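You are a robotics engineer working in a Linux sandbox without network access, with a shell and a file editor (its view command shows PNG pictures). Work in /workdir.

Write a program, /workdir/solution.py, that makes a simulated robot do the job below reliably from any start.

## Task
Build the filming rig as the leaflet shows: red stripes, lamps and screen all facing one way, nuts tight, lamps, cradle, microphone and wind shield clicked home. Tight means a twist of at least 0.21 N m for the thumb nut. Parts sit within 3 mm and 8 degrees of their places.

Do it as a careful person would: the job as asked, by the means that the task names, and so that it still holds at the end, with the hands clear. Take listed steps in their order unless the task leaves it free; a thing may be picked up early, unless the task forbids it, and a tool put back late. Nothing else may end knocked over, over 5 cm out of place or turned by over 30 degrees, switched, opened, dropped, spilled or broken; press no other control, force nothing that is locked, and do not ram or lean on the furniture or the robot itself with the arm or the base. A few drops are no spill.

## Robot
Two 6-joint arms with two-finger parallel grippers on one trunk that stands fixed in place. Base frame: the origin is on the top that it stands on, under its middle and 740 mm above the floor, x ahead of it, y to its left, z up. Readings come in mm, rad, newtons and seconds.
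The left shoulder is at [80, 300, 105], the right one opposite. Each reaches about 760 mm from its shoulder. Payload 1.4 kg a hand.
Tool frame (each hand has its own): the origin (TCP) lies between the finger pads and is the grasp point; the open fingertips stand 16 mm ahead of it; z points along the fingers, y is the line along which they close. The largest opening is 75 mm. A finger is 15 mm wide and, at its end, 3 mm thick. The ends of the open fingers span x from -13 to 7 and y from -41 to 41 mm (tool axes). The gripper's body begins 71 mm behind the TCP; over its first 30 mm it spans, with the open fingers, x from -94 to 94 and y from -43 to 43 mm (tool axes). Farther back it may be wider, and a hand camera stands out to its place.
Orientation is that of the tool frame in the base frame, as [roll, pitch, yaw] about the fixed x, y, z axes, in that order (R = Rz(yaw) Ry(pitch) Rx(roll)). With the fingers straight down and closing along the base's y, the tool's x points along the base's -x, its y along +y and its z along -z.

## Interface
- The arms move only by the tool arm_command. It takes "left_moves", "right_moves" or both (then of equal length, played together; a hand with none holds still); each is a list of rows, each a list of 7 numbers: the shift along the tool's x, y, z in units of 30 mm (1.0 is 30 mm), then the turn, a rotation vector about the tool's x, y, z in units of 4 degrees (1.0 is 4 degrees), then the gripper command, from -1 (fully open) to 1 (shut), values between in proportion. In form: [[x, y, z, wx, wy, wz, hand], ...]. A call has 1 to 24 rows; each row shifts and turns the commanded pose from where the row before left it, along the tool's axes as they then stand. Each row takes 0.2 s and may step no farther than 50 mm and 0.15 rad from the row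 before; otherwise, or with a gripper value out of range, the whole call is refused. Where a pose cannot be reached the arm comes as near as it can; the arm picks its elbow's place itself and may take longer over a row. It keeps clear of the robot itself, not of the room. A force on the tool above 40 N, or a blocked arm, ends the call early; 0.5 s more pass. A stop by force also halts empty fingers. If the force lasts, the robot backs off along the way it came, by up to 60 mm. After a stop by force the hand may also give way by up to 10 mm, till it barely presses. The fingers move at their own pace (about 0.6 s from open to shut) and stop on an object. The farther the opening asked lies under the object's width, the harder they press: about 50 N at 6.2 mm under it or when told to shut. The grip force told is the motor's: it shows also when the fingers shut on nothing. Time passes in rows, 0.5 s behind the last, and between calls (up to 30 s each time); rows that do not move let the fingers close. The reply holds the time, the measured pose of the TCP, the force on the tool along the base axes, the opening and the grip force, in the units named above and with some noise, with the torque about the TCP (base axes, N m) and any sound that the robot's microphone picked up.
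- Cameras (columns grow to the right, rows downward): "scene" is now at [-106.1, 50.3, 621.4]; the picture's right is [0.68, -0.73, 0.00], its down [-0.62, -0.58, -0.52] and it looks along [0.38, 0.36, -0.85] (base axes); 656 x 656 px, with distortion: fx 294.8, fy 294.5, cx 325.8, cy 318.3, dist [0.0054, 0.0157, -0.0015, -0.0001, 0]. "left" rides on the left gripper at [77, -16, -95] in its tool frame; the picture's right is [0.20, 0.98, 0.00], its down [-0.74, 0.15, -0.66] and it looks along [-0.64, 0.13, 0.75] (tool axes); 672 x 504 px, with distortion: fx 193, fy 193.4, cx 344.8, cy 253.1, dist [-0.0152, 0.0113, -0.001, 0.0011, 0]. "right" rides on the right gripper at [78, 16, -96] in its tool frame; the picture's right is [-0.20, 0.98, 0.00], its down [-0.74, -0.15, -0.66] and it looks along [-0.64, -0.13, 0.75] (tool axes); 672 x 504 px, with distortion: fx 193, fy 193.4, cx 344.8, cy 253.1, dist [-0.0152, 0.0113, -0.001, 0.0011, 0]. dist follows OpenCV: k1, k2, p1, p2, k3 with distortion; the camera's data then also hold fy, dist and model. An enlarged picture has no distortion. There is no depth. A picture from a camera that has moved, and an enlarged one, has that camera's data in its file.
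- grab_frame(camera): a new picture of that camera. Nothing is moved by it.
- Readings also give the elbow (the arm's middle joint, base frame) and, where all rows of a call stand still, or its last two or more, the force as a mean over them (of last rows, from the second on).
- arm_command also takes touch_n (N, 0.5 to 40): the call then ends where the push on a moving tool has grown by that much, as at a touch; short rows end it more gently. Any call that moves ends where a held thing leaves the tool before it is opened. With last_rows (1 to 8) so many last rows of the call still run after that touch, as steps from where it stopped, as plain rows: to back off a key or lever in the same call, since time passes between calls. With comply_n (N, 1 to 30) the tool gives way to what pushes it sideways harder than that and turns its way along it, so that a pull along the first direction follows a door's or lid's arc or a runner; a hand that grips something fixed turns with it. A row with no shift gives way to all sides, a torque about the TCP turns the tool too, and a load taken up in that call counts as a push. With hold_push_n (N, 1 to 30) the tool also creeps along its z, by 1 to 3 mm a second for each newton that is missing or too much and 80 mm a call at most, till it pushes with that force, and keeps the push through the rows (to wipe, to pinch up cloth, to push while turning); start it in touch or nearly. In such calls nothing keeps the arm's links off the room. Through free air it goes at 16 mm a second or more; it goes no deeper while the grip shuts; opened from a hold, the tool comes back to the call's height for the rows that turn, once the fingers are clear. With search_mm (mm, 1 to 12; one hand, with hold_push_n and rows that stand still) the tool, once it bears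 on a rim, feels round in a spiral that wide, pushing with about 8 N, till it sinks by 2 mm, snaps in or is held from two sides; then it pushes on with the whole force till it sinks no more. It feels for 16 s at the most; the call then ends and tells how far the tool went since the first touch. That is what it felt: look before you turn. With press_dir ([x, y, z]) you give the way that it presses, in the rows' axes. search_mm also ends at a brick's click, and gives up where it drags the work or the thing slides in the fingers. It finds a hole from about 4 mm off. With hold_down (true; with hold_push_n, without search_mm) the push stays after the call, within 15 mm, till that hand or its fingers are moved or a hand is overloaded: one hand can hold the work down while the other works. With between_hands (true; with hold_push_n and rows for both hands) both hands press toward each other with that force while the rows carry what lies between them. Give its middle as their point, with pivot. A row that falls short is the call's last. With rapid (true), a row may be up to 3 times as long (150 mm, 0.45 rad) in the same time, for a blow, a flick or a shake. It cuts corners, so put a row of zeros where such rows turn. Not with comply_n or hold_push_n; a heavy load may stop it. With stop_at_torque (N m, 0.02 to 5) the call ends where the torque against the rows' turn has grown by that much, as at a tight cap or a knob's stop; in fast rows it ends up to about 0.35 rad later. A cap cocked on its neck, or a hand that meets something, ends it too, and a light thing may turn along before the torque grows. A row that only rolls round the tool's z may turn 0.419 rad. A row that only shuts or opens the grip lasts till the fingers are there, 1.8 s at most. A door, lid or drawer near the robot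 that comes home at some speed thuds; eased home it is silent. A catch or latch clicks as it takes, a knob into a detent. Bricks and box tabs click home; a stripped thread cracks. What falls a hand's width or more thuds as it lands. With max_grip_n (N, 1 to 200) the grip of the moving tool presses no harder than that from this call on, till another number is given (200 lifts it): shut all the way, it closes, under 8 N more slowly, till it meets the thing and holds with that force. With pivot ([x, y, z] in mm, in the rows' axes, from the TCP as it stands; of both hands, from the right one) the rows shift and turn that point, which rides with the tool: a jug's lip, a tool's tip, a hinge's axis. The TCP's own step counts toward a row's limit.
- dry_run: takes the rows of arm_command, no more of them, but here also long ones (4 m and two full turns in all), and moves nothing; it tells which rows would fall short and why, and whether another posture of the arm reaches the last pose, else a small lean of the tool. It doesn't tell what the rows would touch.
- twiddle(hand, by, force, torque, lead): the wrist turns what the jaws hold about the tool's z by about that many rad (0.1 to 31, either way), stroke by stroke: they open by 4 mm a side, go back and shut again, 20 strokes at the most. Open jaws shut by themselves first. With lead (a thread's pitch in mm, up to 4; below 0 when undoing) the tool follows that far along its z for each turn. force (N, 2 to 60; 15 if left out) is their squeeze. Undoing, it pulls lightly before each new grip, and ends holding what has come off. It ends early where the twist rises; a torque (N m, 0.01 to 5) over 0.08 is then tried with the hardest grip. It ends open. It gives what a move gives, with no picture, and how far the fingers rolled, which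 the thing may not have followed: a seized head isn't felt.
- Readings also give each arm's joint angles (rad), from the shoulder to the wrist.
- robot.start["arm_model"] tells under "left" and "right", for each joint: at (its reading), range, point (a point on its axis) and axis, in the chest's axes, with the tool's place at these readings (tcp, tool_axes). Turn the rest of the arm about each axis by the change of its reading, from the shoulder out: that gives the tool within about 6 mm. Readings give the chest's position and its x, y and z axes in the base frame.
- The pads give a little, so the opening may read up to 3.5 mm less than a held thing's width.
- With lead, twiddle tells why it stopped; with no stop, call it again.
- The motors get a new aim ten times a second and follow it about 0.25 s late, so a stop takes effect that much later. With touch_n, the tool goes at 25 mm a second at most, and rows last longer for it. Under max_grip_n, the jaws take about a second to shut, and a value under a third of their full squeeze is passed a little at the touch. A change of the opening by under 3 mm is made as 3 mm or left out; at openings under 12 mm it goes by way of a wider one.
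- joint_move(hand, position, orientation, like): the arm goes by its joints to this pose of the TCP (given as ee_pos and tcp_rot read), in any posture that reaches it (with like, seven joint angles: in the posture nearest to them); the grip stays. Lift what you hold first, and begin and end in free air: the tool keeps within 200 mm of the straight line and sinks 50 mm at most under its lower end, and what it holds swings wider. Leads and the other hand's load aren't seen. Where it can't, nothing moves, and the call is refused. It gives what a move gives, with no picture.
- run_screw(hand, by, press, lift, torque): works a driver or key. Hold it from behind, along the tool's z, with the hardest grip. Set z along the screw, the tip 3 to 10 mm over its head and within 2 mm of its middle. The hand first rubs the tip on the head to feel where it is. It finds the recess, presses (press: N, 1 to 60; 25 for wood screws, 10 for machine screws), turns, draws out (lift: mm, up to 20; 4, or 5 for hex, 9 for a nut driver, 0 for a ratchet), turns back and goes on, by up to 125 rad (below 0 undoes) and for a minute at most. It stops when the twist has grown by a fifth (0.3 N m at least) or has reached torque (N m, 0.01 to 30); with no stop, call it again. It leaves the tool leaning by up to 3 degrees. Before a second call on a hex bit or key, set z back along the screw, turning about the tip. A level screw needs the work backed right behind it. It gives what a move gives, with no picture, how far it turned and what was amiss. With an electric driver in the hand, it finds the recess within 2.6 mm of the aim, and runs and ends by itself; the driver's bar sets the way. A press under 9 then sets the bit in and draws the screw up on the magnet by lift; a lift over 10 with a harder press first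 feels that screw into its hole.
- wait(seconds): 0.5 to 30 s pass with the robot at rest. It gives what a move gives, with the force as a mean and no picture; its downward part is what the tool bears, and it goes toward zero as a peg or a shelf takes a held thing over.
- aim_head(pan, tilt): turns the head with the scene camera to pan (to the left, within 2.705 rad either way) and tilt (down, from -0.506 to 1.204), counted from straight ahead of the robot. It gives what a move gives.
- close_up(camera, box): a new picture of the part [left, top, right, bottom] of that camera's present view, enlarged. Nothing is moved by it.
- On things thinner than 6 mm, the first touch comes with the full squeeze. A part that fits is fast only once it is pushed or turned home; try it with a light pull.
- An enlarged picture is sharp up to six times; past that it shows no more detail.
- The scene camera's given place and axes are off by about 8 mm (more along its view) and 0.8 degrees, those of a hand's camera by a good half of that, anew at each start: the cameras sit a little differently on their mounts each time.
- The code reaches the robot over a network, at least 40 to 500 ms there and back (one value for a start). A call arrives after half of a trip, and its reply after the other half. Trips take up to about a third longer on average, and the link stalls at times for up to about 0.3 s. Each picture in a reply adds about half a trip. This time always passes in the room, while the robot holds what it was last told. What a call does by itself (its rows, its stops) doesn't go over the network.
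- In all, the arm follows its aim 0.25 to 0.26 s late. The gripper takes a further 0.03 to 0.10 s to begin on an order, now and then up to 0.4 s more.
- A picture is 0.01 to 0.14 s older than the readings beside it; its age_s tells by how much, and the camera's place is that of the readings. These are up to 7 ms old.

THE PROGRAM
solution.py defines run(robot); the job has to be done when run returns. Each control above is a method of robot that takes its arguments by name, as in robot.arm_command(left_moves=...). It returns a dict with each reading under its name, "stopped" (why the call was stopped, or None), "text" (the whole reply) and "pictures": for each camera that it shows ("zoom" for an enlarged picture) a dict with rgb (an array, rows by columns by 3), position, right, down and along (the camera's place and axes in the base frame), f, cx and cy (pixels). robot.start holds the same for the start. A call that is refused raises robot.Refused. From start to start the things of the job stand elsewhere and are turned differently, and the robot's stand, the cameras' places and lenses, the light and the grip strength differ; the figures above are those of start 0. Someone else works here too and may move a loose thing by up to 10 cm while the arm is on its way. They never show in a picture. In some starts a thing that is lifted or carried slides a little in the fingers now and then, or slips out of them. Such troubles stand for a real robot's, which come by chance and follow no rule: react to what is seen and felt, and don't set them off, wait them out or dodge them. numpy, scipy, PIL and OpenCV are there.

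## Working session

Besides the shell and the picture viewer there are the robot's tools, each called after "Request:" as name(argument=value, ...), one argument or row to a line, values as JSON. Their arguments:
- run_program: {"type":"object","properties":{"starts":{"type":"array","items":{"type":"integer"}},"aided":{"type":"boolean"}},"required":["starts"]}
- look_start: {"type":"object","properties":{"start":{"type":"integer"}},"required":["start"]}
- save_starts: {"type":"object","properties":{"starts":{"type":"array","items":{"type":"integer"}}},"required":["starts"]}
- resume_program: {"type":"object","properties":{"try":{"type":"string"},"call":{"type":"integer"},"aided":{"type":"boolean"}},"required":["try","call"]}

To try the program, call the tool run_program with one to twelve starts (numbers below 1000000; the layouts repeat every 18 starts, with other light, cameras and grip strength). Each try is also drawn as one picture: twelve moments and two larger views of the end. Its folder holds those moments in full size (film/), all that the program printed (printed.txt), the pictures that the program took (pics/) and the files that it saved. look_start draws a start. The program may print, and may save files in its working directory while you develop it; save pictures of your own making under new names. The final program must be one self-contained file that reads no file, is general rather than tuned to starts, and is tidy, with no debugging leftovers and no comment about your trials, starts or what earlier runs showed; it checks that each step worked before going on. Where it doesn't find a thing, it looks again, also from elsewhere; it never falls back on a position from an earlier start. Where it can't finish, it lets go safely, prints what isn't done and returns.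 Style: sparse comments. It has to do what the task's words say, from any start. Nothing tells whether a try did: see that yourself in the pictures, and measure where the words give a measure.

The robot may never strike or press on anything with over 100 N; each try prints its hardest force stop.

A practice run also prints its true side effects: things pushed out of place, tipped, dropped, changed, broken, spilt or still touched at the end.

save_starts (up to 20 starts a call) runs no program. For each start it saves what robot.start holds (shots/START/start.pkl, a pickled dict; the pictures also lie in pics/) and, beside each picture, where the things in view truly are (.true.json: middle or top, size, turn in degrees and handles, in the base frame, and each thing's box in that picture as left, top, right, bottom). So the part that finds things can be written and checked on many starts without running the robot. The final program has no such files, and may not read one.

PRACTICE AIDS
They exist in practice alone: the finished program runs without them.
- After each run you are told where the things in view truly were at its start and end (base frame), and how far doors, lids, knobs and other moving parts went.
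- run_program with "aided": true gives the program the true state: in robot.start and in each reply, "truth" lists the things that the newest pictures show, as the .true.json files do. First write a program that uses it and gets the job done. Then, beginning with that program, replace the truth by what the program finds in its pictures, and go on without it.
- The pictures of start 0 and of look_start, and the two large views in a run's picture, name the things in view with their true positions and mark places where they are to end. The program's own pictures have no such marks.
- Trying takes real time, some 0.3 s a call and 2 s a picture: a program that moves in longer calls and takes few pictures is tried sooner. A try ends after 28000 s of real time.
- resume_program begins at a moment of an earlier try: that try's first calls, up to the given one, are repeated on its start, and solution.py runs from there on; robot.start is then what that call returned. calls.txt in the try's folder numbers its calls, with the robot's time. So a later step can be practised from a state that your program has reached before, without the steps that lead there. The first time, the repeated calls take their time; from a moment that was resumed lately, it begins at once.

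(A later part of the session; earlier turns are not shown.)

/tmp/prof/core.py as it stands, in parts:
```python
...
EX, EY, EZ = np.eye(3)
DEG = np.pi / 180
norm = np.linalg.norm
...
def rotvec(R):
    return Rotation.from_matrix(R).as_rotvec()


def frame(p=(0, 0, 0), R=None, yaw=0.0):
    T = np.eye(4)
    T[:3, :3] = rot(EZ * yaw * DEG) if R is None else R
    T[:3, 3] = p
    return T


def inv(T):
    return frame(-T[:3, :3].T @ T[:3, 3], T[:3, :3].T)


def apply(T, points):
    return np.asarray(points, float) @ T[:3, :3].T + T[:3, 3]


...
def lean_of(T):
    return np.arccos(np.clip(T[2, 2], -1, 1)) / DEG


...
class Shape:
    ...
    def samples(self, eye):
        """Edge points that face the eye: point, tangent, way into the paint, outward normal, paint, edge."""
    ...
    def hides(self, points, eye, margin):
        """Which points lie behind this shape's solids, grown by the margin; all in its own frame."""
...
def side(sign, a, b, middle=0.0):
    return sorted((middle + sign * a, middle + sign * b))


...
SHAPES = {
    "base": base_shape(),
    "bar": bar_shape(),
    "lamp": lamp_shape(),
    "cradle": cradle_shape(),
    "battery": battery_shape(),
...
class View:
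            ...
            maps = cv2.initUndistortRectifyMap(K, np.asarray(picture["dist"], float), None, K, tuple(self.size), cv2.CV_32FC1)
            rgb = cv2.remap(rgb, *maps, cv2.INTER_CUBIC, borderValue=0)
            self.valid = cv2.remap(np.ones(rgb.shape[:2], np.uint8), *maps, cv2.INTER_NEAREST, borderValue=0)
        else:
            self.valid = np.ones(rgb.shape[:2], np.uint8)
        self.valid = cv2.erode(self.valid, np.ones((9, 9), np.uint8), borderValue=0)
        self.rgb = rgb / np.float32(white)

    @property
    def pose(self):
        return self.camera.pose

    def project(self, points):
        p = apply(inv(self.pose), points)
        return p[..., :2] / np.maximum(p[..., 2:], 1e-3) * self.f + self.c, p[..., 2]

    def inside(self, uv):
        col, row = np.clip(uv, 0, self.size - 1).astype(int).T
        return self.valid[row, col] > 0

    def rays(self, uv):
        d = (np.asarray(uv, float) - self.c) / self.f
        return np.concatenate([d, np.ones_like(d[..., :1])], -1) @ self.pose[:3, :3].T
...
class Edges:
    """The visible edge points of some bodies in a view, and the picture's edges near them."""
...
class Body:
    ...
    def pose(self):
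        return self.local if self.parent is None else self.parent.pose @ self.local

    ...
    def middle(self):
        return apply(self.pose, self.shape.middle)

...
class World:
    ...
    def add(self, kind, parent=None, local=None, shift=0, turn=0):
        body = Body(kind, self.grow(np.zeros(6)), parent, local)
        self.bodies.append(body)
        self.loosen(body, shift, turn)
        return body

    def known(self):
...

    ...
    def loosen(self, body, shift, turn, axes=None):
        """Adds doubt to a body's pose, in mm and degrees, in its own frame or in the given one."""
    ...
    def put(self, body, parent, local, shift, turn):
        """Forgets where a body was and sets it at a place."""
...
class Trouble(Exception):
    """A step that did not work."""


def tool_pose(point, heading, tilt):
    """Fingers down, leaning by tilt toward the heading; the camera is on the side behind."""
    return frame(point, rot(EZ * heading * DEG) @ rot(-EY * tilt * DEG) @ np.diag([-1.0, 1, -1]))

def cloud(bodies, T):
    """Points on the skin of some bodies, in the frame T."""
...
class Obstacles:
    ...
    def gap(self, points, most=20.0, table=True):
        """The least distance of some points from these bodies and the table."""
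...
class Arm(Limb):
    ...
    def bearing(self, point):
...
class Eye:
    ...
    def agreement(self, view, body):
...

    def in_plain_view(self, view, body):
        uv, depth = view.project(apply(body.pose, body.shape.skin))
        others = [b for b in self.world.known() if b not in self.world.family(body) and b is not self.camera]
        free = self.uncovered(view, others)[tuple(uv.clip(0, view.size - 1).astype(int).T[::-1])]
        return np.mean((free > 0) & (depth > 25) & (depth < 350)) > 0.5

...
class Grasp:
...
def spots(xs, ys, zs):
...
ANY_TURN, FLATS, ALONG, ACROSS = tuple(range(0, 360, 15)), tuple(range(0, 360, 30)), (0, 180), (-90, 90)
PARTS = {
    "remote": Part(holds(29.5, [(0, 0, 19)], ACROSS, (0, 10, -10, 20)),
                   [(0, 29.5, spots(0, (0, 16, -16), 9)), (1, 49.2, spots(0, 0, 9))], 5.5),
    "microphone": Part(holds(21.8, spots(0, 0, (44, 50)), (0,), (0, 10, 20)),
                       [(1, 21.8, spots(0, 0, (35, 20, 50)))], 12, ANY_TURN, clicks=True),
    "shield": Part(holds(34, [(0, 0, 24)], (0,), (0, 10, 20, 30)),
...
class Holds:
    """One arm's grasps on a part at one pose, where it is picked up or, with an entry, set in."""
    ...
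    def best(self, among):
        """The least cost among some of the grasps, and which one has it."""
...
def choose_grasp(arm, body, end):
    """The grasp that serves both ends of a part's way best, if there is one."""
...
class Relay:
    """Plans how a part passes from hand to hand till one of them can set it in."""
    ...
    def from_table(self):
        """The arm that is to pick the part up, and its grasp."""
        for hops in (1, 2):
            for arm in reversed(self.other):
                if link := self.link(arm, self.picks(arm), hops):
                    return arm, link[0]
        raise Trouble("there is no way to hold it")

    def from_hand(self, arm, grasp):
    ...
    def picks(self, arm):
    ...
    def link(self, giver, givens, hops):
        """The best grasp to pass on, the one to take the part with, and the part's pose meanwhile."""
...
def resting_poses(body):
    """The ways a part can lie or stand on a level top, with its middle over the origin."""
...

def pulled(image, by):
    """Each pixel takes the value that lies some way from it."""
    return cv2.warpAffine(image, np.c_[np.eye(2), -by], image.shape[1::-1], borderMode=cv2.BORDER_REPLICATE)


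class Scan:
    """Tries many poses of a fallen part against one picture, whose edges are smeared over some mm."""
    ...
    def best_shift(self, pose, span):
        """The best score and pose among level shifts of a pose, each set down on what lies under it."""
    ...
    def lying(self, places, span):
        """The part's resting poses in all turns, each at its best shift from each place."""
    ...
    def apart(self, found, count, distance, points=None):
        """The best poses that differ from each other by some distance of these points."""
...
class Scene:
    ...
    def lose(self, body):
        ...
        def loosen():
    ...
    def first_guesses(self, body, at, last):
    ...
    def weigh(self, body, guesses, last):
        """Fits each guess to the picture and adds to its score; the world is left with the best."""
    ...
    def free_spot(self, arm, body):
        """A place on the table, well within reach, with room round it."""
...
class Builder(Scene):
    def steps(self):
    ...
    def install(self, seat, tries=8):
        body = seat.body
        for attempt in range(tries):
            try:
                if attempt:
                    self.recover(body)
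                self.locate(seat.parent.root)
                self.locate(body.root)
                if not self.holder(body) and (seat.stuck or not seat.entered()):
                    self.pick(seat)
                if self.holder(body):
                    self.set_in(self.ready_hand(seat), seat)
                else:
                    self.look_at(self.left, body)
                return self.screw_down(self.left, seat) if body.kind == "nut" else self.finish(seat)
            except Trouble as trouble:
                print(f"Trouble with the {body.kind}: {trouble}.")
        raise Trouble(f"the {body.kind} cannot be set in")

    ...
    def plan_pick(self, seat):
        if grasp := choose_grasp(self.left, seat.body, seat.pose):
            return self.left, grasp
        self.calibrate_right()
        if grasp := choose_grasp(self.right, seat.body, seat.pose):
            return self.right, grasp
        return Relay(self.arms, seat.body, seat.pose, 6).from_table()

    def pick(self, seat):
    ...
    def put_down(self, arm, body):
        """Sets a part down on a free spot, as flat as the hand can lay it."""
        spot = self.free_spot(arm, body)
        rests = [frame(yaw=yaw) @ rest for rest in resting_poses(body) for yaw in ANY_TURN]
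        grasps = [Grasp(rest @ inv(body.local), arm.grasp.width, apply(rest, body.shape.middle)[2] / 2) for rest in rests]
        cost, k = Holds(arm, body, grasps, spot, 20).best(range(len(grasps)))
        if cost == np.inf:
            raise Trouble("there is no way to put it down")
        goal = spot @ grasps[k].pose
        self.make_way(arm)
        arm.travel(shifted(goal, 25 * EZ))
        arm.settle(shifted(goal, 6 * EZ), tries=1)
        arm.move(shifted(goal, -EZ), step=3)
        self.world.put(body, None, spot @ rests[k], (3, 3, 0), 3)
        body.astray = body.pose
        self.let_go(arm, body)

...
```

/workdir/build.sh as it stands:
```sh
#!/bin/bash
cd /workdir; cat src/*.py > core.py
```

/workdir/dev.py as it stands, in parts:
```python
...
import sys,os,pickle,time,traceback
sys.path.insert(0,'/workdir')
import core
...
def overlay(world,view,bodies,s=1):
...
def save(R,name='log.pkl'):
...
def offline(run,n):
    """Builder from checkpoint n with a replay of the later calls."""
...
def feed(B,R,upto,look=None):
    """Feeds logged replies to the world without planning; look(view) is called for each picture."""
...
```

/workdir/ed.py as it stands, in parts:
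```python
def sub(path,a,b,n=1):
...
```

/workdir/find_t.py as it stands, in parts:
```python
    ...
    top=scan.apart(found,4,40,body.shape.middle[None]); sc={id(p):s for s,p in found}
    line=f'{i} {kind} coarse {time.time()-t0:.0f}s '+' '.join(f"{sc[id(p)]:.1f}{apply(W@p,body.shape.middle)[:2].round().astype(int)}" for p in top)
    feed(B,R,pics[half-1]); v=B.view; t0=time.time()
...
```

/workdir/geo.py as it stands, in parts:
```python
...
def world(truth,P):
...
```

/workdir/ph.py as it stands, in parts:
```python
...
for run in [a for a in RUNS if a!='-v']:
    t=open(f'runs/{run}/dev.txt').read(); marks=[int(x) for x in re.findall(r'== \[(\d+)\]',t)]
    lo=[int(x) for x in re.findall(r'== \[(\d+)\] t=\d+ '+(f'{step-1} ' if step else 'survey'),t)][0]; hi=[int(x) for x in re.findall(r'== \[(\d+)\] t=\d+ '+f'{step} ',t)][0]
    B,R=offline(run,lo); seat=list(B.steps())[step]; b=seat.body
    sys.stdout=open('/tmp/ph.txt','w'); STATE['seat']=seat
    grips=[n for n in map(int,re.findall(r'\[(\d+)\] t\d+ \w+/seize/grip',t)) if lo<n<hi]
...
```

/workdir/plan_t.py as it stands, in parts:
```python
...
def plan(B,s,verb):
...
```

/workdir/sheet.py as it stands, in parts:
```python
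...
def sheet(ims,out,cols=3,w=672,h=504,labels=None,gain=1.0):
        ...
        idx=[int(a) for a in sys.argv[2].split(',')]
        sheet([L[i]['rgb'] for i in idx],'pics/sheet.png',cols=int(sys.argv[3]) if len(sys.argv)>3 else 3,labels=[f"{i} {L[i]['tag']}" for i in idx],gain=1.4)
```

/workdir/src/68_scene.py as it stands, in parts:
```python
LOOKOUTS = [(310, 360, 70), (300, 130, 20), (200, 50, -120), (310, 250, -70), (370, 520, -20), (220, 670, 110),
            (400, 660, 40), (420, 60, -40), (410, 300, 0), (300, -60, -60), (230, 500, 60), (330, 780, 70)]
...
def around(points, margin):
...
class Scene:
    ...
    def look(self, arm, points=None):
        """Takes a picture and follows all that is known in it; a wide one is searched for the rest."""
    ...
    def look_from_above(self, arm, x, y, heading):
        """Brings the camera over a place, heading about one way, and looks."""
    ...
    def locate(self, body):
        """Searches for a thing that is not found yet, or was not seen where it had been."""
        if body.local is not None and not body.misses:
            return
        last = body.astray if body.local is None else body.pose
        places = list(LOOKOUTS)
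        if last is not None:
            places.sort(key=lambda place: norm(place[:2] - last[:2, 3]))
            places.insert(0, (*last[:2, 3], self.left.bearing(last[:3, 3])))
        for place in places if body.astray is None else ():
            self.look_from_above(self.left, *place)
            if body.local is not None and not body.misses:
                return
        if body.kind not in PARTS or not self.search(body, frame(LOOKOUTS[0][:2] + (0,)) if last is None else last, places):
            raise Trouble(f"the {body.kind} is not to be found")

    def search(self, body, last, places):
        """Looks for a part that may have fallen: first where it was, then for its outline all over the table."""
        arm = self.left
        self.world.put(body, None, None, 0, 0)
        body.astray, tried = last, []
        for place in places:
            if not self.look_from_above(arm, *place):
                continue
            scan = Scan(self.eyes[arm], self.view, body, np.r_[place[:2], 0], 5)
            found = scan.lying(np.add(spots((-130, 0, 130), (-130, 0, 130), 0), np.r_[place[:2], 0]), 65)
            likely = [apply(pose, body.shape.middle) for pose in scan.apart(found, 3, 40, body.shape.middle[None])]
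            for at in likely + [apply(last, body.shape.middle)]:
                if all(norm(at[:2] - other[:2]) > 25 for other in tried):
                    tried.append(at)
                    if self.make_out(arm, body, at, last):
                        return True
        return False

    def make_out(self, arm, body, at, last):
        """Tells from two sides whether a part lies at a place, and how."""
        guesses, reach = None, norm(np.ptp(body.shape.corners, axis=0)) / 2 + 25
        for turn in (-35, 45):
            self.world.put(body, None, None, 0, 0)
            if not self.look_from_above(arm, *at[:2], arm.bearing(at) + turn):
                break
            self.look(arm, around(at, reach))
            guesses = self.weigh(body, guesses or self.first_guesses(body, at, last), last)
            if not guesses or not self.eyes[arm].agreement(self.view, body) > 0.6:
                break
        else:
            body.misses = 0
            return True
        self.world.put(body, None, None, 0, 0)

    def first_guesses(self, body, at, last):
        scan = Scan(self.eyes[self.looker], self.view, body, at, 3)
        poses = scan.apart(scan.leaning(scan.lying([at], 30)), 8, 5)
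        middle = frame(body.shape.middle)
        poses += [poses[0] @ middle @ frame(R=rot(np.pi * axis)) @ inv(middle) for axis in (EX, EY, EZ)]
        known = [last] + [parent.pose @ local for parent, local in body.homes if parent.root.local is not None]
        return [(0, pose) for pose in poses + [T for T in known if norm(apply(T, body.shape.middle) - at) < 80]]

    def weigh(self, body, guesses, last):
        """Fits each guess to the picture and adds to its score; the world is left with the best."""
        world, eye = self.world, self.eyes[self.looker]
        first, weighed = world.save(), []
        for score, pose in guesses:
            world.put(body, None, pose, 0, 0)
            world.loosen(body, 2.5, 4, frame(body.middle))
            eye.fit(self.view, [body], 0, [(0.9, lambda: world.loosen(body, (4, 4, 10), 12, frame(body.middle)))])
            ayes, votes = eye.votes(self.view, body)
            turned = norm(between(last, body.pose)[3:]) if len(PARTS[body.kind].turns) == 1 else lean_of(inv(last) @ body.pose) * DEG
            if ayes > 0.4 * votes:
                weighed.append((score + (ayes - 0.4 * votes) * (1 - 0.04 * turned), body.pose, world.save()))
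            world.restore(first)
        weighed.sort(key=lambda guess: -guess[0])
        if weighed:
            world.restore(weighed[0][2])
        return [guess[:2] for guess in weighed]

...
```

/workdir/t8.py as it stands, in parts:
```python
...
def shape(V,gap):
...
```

```bash
cd /workdir; cat > /tmp/n2.py <<'EOF'
import sys;sys.path.insert(0,'/workdir')
from dev import *
from sheet import sheet
so=sys.stdout; sys.stdout=open('/tmp/ph.txt','w'); B,R=offline('027_start21',947); b=B.phone; last=b.pose; B.lose(b); ims=[]; L=[]
W=frame((240,400,0))@inv(B.base.pose); true=inv(W)@frame((205,716,20),yaw=-12)
g=None
for n,at in ((952,None),(957,None),(967,apply(last,b.shape.middle)),(995,apply(true,b.shape.middle)),(1000,None)):
    B.world.put(b,None,None,0,0); feed(B,R,n); v=B.view; eye=B.eyes[B.left]
    if n==952:
        scan=Scan(eye,v,b,last[:3,3]*(1,1,0),5); found=scan.lying(np.array(spots((-130,0,130),(-130,0,130),0))+last[:3,3]*(1,1,0),65); sc={id(p):s for s,p in found}
        print([(round(sc[id(p)],1),apply(W@p,b.shape.middle).round()) for p in scan.apart(found,5,40,b.shape.middle[None])],scan.best_shift(true,10)[0],file=so); continue
    if at is not None:
        scan=Scan(eye,v,b,at,3); print('true score',scan.best_shift(true,8)[0],max(s for s,_ in scan.lying([at],30)),file=so)
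        g=B.weigh(b,B.first_guesses(b,at,last),last)
    elif g: g=B.weigh(b,g,last)
    if g: print(n,[(round(s,1),apply(W@p,b.shape.middle).round(),round(lean_of(p))) for s,p in g[:3]],eye.agreement(v,b),file=so); ims.append(overlay(B.world,v,[b])); L.append(str(n))
    g2=B.weigh(b,[(0,true)],last)
    if g2: print(n,'true',round(g2[0][0],1),apply(W,b.middle).round(),eye.agreement(v,b),file=so); ims.append(overlay(B.world,v,[b])); L.append(f'{n} true')
sheet(ims,'pics/sheet.png',cols=4,w=448,h=336,labels=L)
EOF
python3 /tmp/n2.py
```

```text
[(np.float64(5.6), array([190., 637.,  55.])), (np.float64(4.5), array([180., 622.,  93.])), (np.float64(2.2), array([224., 772.,  55.])), (np.float64(1.6), array([210., 712.,  93.])), (np.float64(0.0), array([269., 873.,  36.]))] 2.6414634072133025
957 true 7.4 [206. 716.  56.] 0.6058711443992406
true score 5.730145590669478 7.006934739267931
967 [(np.float64(13.0), array([204., 716.,  56.]), 0), (np.float64(12.0), array([202., 714.,  59.]), 1), (np.float64(11.8), array([202., 714.,  60.]), 1)] 0.6548832667796329
967 true 12.2 [204. 716.  56.] 0.6223501970282409
true score 4.781835509697501 4.617425260010811
995 [(np.float64(8.9), array([214., 722.,  52.]), 11), (np.float64(7.8), array([214., 722.,  52.]), 169), (np.float64(6.9), array([208., 718.,  55.]), 175)] 0.6803369626399796
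995 true 7.8 [208. 719.  55.] 0.6156012801882762
1000 [(np.float64(5.8), array([205., 716.,  56.]), 2)] 0.4104537782815712
1000 true 1.5 [202. 722.  49.] 0.4484207102979403
```

View /workdir/pics/sheet.png

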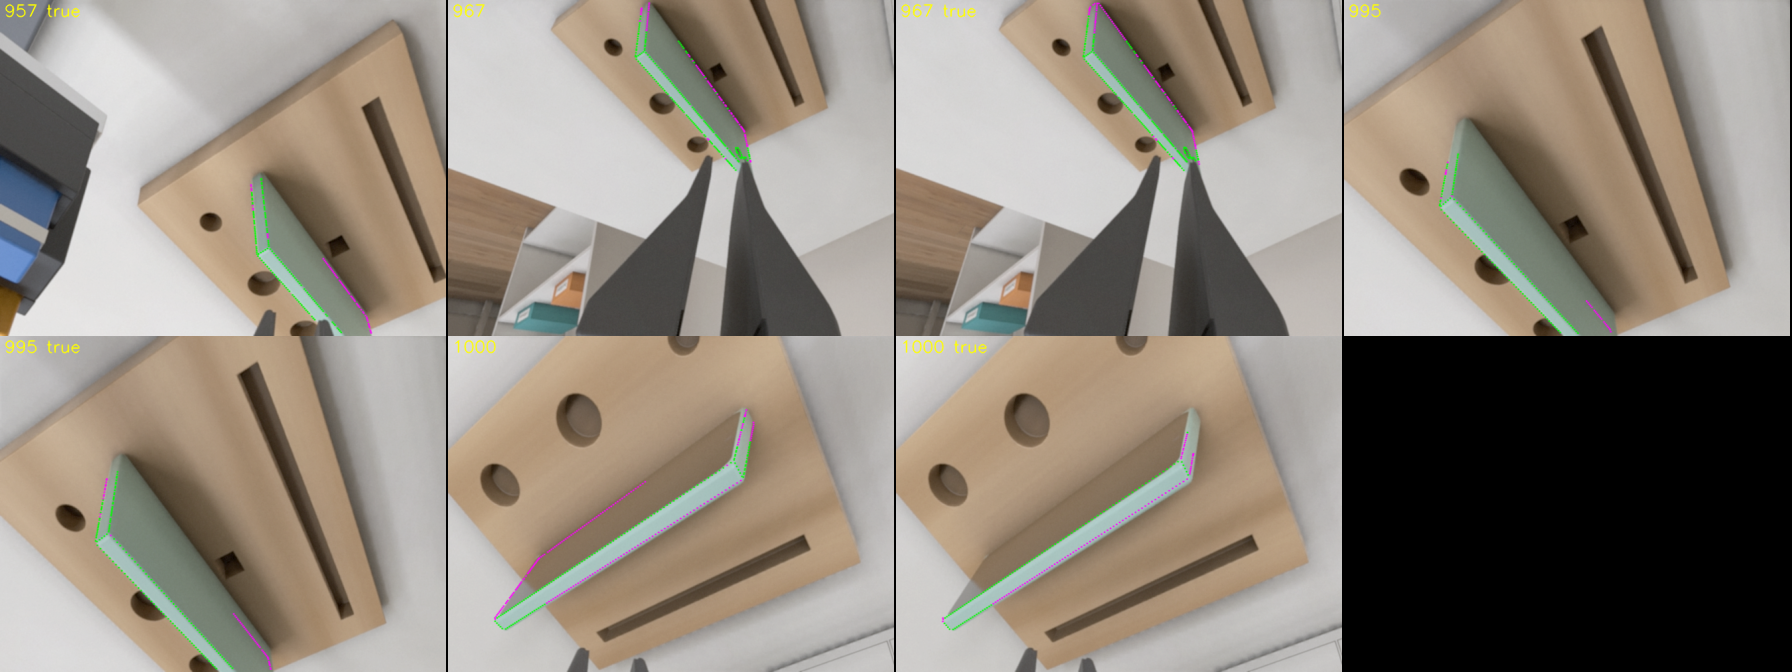

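```bash
cd /workdir; cat > /tmp/n3.py <<'EOF'
import sys;sys.path.insert(0,'/workdir')
from dev import *
so=sys.stdout; sys.stdout=open('/tmp/ph.txt','w'); B,R=offline('027_start21',947); b=B.phone; B.lose(b)
W=frame((240,400,0))@inv(B.base.pose); true=inv(W)@frame((205,716,20),yaw=-12)
feed(B,R,995); v=B.view; B.world.put(b,None,true,0,0); sys.stdout=so
print(len(Edges(v,[b],[]).uv))
for o in B.world.known():
    if o is not v.camera and (n:=len(Edges(v,[b],[o]).uv))!=len(Edges(v,[b],[]).uv): print(o.kind,n,o.middle,v.pose[:3,3])
EOF
python3 /tmp/n3.py
```

```text
300
phone tray 207 [198.04 714.71   9.9 ] [ 89.16 599.18 266.89]
```

```bash
cd /workdir; cat >> /tmp/n3.py <<'EOF'
a=overlay(B.world,v,[b]); eye=B.eyes[B.left]
print(eye.fit(v,[b],0,[(0.9,lambda: B.world.loosen(b,3,4,frame(b.middle)))]),apply(W,b.middle)); e=Edges(v,[b],B.world.known()); print(len(e.uv),np.bincount(e.edge))
cv2.imwrite('pics/sheet.png',np.hstack([a,overlay(B.world,v,[b])])[:,:,::-1])
EOF
python3 /tmp/n3.py
```

```text
300
phone tray 207 [198.04 714.71   9.9 ] [ 89.16 599.18 266.89]
0.5444680273461818 [205.  716.   55.5]
0 []
```

View /workdir/pics/sheet.png

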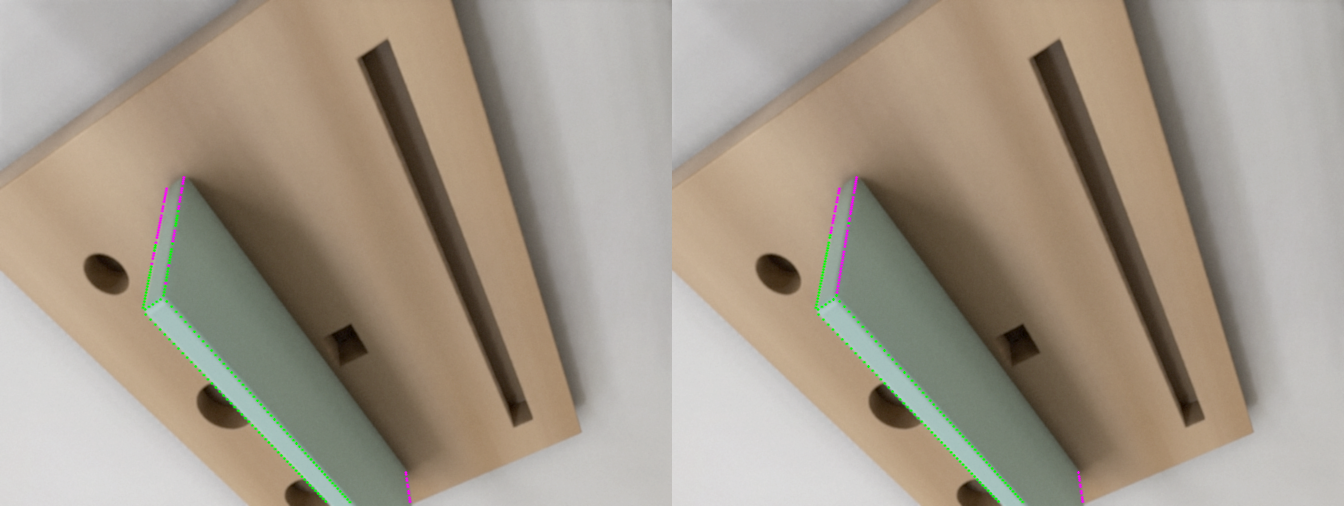

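```bash
cd /workdir; cat > /tmp/n3.py <<'EOF'
import sys;sys.path.insert(0,'/workdir')
from dev import *
so=sys.stdout; sys.stdout=open('/tmp/ph.txt','w'); B,R=offline('027_start21',947); b=B.phone; last=b.pose; B.lose(b)
W=frame((240,400,0))@inv(B.base.pose); true=inv(W)@frame((205,716,20),yaw=-12)
feed(B,R,995); v=B.view; sys.stdout=so
g=B.weigh(b,[(0,true)],last); print(apply(W,b.middle),rotvec((inv(true)@b.pose)[:3,:3])/DEG)
print(len(Edges(v,[b],[]).uv))
for o in B.world.known():
    if o is not v.camera and (n:=len(Edges(v,[b],[o]).uv))!=len(Edges(v,[b],[]).uv): print(o.kind,n,o.middle,v.pose[:3,3])
s=b.shape.samples(apply(inv(b.pose),v.pose[:3,3])); print(np.unique(s[:,13],return_counts=True), apply(inv(b.pose),v.pose[:3,3]))
EOF
python3 /tmp/n3.py
```

```text
[207.58 717.54  54.63] [ 1.57 -3.42  0.92]
286
phone tray 205 [197.98 714.69   9.9 ] [ 89.14 599.16 266.91]
(array([ 0.,  1.,  2.,  4.,  5.,  7.,  8.,  9., 11., 16., 17., 18., 19., 20., 21., 22., 23.]), array([47, 47, 47, 90, 90, 90,  5,  5,  5,  8,  8,  8,  8,  8,  8,  8,  8])) [ -83.38 -129.97  256.73]
```

```bash
cd /workdir; cat > rest_t.py <<'EOF'
"""Offline: which resting poses on a free spot have a plan. rest_t.py RUN steps"""
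import sys;sys.path.insert(0,'/workdir')
from dev import *
import re
so=sys.stdout; run=sys.argv[1]; t=open(f'runs/{run}/dev.txt').read()
for step in map(int,sys.argv[2].split(',')):
    n=[int(x) for x in re.findall(r'== \[(\d+)\] t=\d+ '+(f'{step-1} ' if step else 'survey'),t)][0]
    sys.stdout=open('/tmp/ph.txt','w'); B,R=offline(run,n); seat=list(B.steps())[step]; b=seat.body; B.right_calibrated=True; sys.stdout=so
    b.shape=SHAPES[b.kind]; spot=B.free_spot(B.left,b); out=[]; t0=time.time()
    for rest in resting_poses(b):
        s=''
        for yaw in (10,100,190,280):
            B.world.put(b,None,spot@frame(yaw=yaw)@rest,0,0)
            try:
                if choose_grasp(B.left,b,seat.pose): s+='D'
                else: a,g=B.plan_pick(seat); s+=a.side[0]
            except Trouble: s+='-'
        out.append(f'{rest[2,:3].round(1)}:{s}'.replace('. ',' ').replace('.]',']').replace('-0 ',' 0 ').replace('  ',' '))
    print(b.kind,spot[:2,3],' '.join(out),f'{time.time()-t0:.0f}s',flush=True)
EOF
export OMP_NUM_THREADS=1; (timeout 560 python3 rest_t.py 027_start23 0,1,2,3,5,6,8 > /tmp/a.txt 2>&1 & timeout 560 python3 rest_t.py 027_start23 9,11,13,15 > /tmp/b.txt 2>&1; wait); cat /tmp/a.txt /tmp/b.txt
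```

```text
remote [390.  95.] [0 0 1]:DDDD [0 1 0]:lll- [-1 0 0]:rr-- [1 0 0]:--rr [ 0 -1 0]:r--r [ 0 0 -1]:rrrr 18s
microphone [315. 590.] [-1  0.3 0 ]:ll-l [ 0 0 -1]:---- [0 0 1]:DDDD 29s
shield [405. 125.] [-0.9 -0.5 0 ]:rrlr [0 0 1]:DDDD [-0.3 0.5 -0.8]:rrrr [ 0 0 -1]:rrrr 16s
tube [315. 590.] [-0.3 1  0 ]:llll [0 0 1]:DDDD [ 0 0 -1]:---- 92s
bar [375. 425.] [0 0 1]:DDDD [0 1 0]:l-lD [-1 0 0]:llll [1 0 0]:llll [ 0 -1 0]:lDD- [ 0 0 -1]:llll 40s
nut [375. 530.] [-0.9 -0.5 0 ]:ll-l [ 0 0 -1]:---- [0 0 1]:DDDD 30s
cradle [375. 530.] [ 0 -1 0]:lDDl [0 1 0]:DllD [ 1 0 -0]:llll [ 0 -0.5 0.9]:DDDD [-1  0 -0.1]:llll [0 0.5 0.9]:DlDD [0 0 1]:DDDD 54s
lamp [360. 200.] [0.2 0.7 0.7]:l-l- [ 0.2 -0.7 0.7]:l--l [0 1 0]:-lll [-1 0 0]:lrll [0.3 0.9 0 ]:-lll [1 0 0]:lllr [ 0 0 -1]:-rrr [ 0.5 0 -0.9]:rrrr [ 0 -1 0]:l--l [ 0.3 -0.9 0 ]:l--l [0 0.7 0.7]:l-l- [ 0 -0.7 0.7]:l-l- [0 0 1]:DDDD 119s
battery [240. -40.] [0 0 1]:DDDD [0 1 0]:rrrr [-1 0 0]:rrrr [1 0 0]:rrrr [ 0 -1 0]:rDrr [ 0 0 -1]:rrrr 18s
filter [375. 140.] [0 0 1]:DlDD [0 1 0]:rrrr [-1 0 0]:llll [1 0 0]:llll [ 0 -1 0]:DlDr [ 0 0 -1]:rrrr 38s
phone [375. 530.] [0 0 1]:DDDD [0 1 0]:llll [-1 0 0]:llll [1 0 0]:llll [ 0 -1 0]:llDl [ 0 0 -1]:llll 40s
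```

```bash
cd /workdir; git status 2>/dev/null | head -3; diff <(cat src/*.py) core.py && echo built; head -3 solution.py; cat ed.py
```

```text
built
import sys; sys.path.insert(0,'/workdir')
from dev import *
START=int(os.getcwd().split('start')[-1]) if 'start' in os.getcwd() else -1
def sub(path,a,b,n=1):
    path=path if '/' in path or path.endswith('.py') else __import__('glob').glob(f'/workdir/src/{path}_*.py')[0]
    s=open(path).read(); assert s.count(a)>=1,(path,a); open(path,'w').write(s.replace(a,b,n))
```

```bash
cd /workdir; cat > /tmp/e3.py <<'EOF'
import sys; sys.path.insert(0,'/workdir')
from ed import sub
sub('55','''    """A step that did not work."""
''','''    """A step that did not work."""


class Lost(Trouble):
    """A thing that no search has found."""
''')
sub('68','''        if body.kind not in PARTS or not self.search(body, frame(LOOKOUTS[0][:2] + (0,)) if last is None else last, places):
            raise Trouble(f"the {body.kind} is not to be found")
''','''        last = frame(LOOKOUTS[0][:2] + (0,)) if last is None else last
        if body.kind not in PARTS or not any(self.search(body, last, np.add(places, (0, 0, turn))) for turn in (0, 70)):
            raise Lost(f"the {body.kind} is not to be found")
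''')
sub('68','''        for place in places if body.astray is None else ():
''','''        for place in places + [np.add(place, (0, 0, 70)) for place in places] if body.astray is None else ():
''')
sub('68','''            for at in likely + [apply(last, body.shape.middle)]:''','''            for at in likely + [np.minimum(apply(last, body.shape.middle), (np.inf, np.inf, 30))]:''')
s=open('/workdir/src/68_scene.py').read()
a=s.index('    def make_out(self'); b=s.index('    def first_guesses(self')
s=s[:a]+'''    def make_out(self, arm, body, at, last):
        """Tells whether a part lies at a place, and how; views from two sides have to agree on it."""
        eye, guesses, verdicts = self.eyes[arm], None, []
        for turn in (-35, 45, -90, 100):
            self.world.put(body, None, None, 0, 0)
            if self.look_from_above(arm, *at[:2], arm.bearing(at) + turn) and eye.hidden(around(at + 10 * EZ, 12)) < 0.5:
                self.look(arm, around(at, norm(np.ptp(body.shape.corners, axis=0)) / 2 + 25))
                guesses = self.weigh(body, guesses or self.first_guesses(body, at, last), last) or guesses
                verdicts.append(body.local is not None and eye.agreement(self.view, body) > 0.6
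                                and self.overlap(body) < (5 if verdicts else 10))
                if sum(verdicts) == 2:
                    body.misses = 0
                    return True
                if not verdicts[0] or len(verdicts) == 3:
                    break
        self.world.put(body, None, None, 0, 0)

    def overlap(self, body):
        """How deep a part would be in other things or the table, unless it is in its slot or seat."""
        if any(norm((home - body.pose)[:2, 3]) < 6 for home in body.known_homes()):
            return 0
        things = self.world.things(but=body)
        return -min(Obstacles(things).gap(cloud([body], frame()), 0), Obstacles([body]).gap(cloud(things, frame()), 0, False))

'''+s[b:]
open('/workdir/src/68_scene.py','w').write(s)
sub('68','''        known = [last] + [parent.pose @ local for parent, local in body.homes if parent.root.local is not None]
        return [(0, pose) for pose in poses + [T for T in known if norm(apply(T, body.shape.middle) - at) < 80]]
''','''        poses += [T for T in (last, *body.known_homes()) if norm((apply(T, body.shape.middle) - at)[:2]) < 60]
        return [(0, pose) for pose in poses]
''')
sub('68','''                weighed.append((score + (ayes - 0.4 * votes) * (1 - 0.04 * turned), body.pose, world.save()))
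''','''                score += (ayes - 0.4 * votes) * (1 - 0.04 * turned) / max(1, self.overlap(body) / 4)
                weighed.append((score, body.pose, world.save()))
''')
sub('50','''    @property
    def root(self):
        return self if self.parent is None else self.parent.root
''','''    @property
    def root(self):
        return self if self.parent is None else self.parent.root

    def known_homes(self):
        return [parent.pose @ local for parent, local in self.homes if parent.root.local is not None]
''')
sub('60','''    def in_plain_view(self''','''    def hidden(self, points):
        """The share of some points that things stand in front of."""
        eye = self.camera.pose[:3, 3]
        return np.any([b.shape.hides(apply(inv(b.pose), points), apply(inv(b.pose), eye), 0) for b in self.world.things()
                       if b.kind != "head"], axis=0).mean()

    def in_plain_view(self''')
sub('65','''        """The arm that is to pick the part up, and its grasp."""''','''        """The arm that is to pick the part up, and its grasp; None if there is no way."""''')
sub('65','''                    return arm, link[0]
        raise Trouble("there is no way to hold it")
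''','''                    return arm, link[0]
''')
sub('70','''        return Relay(self.arms, seat.body, seat.pose, 6).from_table()
''','''        relay = Relay(self.arms, seat.body, seat.pose, 6)
        if plan := relay.from_table():
            return plan
        # The part has to be laid down another way first.
        places = {arm: self.free_spot(arm, seat.body) for arm in self.arms}
        plans = {(arm, grasp): grasp.cost + way_down(arm, seat.body, grasp, places[arm])[0]
                 for arm in self.arms for grasp in relay.picks(arm)}
        if min(plans.values(), default=np.inf) == np.inf:
            raise Trouble("there is no way to hold it")
        return min(plans, key=plans.get)
''')
sub('70','''        """Sets a part down on a free spot, as flat as the hand can lay it."""
        spot = self.free_spot(arm, body)
        rests = [frame(yaw=yaw) @ rest for rest in resting_poses(body) for yaw in ANY_TURN]
        grasps = [Grasp(rest @ inv(body.local), arm.grasp.width, apply(rest, body.shape.middle)[2] / 2) for rest in rests]
        cost, k = Holds(arm, body, grasps, spot, 20).best(range(len(grasps)))
        if cost == np.inf:
            raise Trouble("there is no way to put it down")
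        goal = spot @ grasps[k].pose
''','''        """Sets a part down on a free spot."""
        cost, rest = way_down(arm, body, replace(arm.grasp, pose=inv(body.local)), self.free_spot(arm, body))
        if cost == np.inf:
            raise Trouble("there is no way to put it down")
        goal = rest @ inv(body.local)
''')
sub('70','''self.world.put(body, None, spot @ rests[k], (3, 3, 0), 3)''','''self.world.put(body, None, rest, 3, 3)''')
sub('70','''            except Trouble as trouble:
                print(f"Trouble with''','''            except Lost:
                raise
            except Trouble as trouble:
                print(f"Trouble with''')
sub('70','tries=8','tries=10')
sub('66','''def pulled(''','''def way_down(arm, body, grasp, spot):
    """The cost of the best way to lay a held part at a spot, low or else upright, and the part's pose there."""
    rests = [frame(yaw=yaw) @ rest for rest in resting_poses(body) for yaw in ANY_TURN]
    costs = [apply(rest, body.shape.middle)[2] / 2 + 24 * (body.top < 45) * (1 - rest[2, 2]) for rest in rests]
    grasps = [Grasp(rest @ grasp.pose, grasp.width, cost) for rest, cost in zip(rests, costs)]
    cost, k = Holds(arm, body, grasps, spot, 20).best(range(len(grasps)))
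    return cost, spot @ rests[k]


def pulled(''')
EOF
python3 /tmp/e3.py; ./build.sh
cat > /tmp/n1.py <<'EOF'
import sys;sys.path.insert(0,'/workdir')
from dev import *
so=sys.stdout
def show(B,seat,depth=0):
    b=seat.body; t0=time.time()
    if choose_grasp(B.left,b,seat.pose): print('   '*depth+'direct'); return
    try: a,g=B.plan_pick(seat)
    except Trouble as e: print('   '*depth,e); return
    if Relay(B.arms,b,seat.pose,6).from_table(): print('   '*depth+'relay',a.side); return
    c,rest=way_down(a,b,g,B.free_spot(a,b)); print('   '*depth+'from',b.pose[2,:3].round(1),a.side,'lay',round(c,1),rest[2,:3].round(1),rest[:3,3].round(),f'{time.time()-t0:.0f}s')
    if depth<3: B.world.put(b,None,rest,0,0); show(B,seat,depth+1)
for run,n,k in (('027_start18',1003,11),('027_start19',453,6),('027_start21',647,7),('027_start21',786,10)):
    sys.stdout=open('/tmp/ph.txt','w'); B,R=offline(run,n); seat=list(B.steps())[k]; b=seat.body; sys.stdout=so; B.right_calibrated=True
    print(run,b.kind,'overlap',B.overlap(b))
    if run[-2:]=='21': show(B,seat)
EOF
python3 /tmp/n1.py
```

```text
027_start18 battery overlap 27.519532229958813
027_start19 nut overlap 4.784792076477146
027_start21 nut overlap 0
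from [-0.5  0.2 -0.8] left lay 26.9 [-0.  0. -1.] [390. 500.  15.] 12s
   from [-0.  0. -1.] left lay 28.4 [-0.  0. -1.] [390. 500.  15.] 11s
      from [-0.  0. -1.] left lay 28.4 [-0.  0. -1.] [390. 500.  15.] 12s
         from [-0.  0. -1.] left lay 28.4 [-0.  0. -1.] [390. 500.  15.] 12s
027_start21 lamp overlap 0
from [0. 1. 0.] left lay 6.7 [0. 1. 0.] [311. 213.  27.] 8s
   relay left
```

```bash
cd /workdir; ls; wc -l src/*.py; cat build.sh; cat old/sol_plain.py; cat old/sol_drop.py
```

```text
__pycache__
build.sh
bundle.pkl
bundle.py
cams.pkl
core.py
dev.py
devlib.py
ed.py
fallen.py
find_t.py
fing.pkl
geo.py
kin.py
knock.py
lay.py
old
ov.py
ph.py
pics
plan_t.py
pv.py
rep.py
rest_t.py
runs
sheet.py
shots
solution.py
sp.py
src
st.py
start0
stiff.py
t1.py
t10.py
t11.py
t12.py
t13.py
t14.py
t15.py
t16.py
t17.py
t18.py
t19.py
t2.py
t20.py
t21.py
t3.py
t4.py
t5.py
t6.py
t7.py
t8.py
t9.py
tr.py
tru.py
viz.py
    81 src/10_math.py
   162 src/20_shape.py
   133 src/25_models.py
   155 src/30_vision.py
    84 src/40_arm.py
   223 src/50_world.py
   268 src/55_motion.py
   167 src/60_eye.py
   255 src/65_grasp.py
   106 src/66_scan.py
   261 src/68_scene.py
   467 src/70_task.py
  2362 total
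#!/bin/bash
cd /workdir; cat src/*.py > core.py
import sys; sys.path.insert(0,'/workdir')
from dev import *
def run(robot):
    quiet(); R=Proxy(robot); hook(R); t0=time.time()
    try:
        B=Builder(R); B.survey(); report(B); checkpoint(B,'survey')
        for k,seat in enumerate(B.steps()):
            STATE['seat']=seat
            B.install(seat); checkpoint(B,f'{k} {seat.body.kind} done')
        B.park(); report(B); loud('finished')
    except Exception:
        print(traceback.format_exc()); loud(traceback.format_exc()[-200:])
    loud('calls',R.n,'pics',R.npic,'real',round(time.time()-t0))
    save(R)
import sys; sys.path.insert(0,'/workdir')
from dev import *
START=int(os.getcwd().split('start')[-1]) if 'start' in os.getcwd() else -1
DROP={18:(0,4,8,11),19:(2,6,9,13),21:(1,7,10,15),23:(5,12,14,15)}.get(START,())
def run(robot):
    quiet(); R=Proxy(robot); hook(R); t0=time.time(); rng=np.random.default_rng(START); todo=set()
    set_in=Builder.set_in
    def set_in2(B,a,seat):
        if seat in todo:
            todo.remove(seat); B.make_way(a)
            end=a.joints_for(seat.goal(a,seat.part.entry+seat.part.rim+16))[0]
            path=np.array(a.route(a.q,end,14)); s=np.r_[0,np.cumsum([a.length(p,q) for p,q in pairwise(path)])]
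            u=np.linspace(0,s[-1]*rng.uniform(0.1,0.9),20); q=np.array([np.interp(u,s,path[:,j]) for j in range(6)]).T
            a.play(q); a.target,a.lead=q[-1],np.zeros(6); w=a.width; a.grip(a.gap+22); a.grip(0,w)
            print('SLIP (forced) at',seat.body.middle.round()); checkpoint(B,f'{seat.body.kind} dropped')
            raise Trouble('it has slipped out')
        return set_in(B,a,seat)
    Builder.set_in=set_in2
    try:
        B=Builder(R); B.survey(); report(B); checkpoint(B,'survey'); failed=[]
        for k,seat in enumerate(B.steps()):
            STATE['seat']=seat
            if k in DROP: todo.add(seat)
            if seat.parent in failed or seat.body.kind in('bar','nut') and any(b.kind in('tube','bar') for b in failed): failed.append(seat.body); continue
            try: B.install(seat,5 if k in DROP else 4); checkpoint(B,f'{k} {seat.body.kind} done')
            except Trouble as e:
                loud('FAILED',k,e,R.n); failed.append(seat.body); checkpoint(B,f'{k} {seat.body.kind} failed'); B.park()
                if any(B.holder(b) for b in failed): break
        B.park(); report(B); loud('finished')
    except Exception:
        print(traceback.format_exc()); loud(traceback.format_exc()[-200:])
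    loud('calls',R.n,'pics',R.npic,'real',round(time.time()-t0))
    save(R)
```

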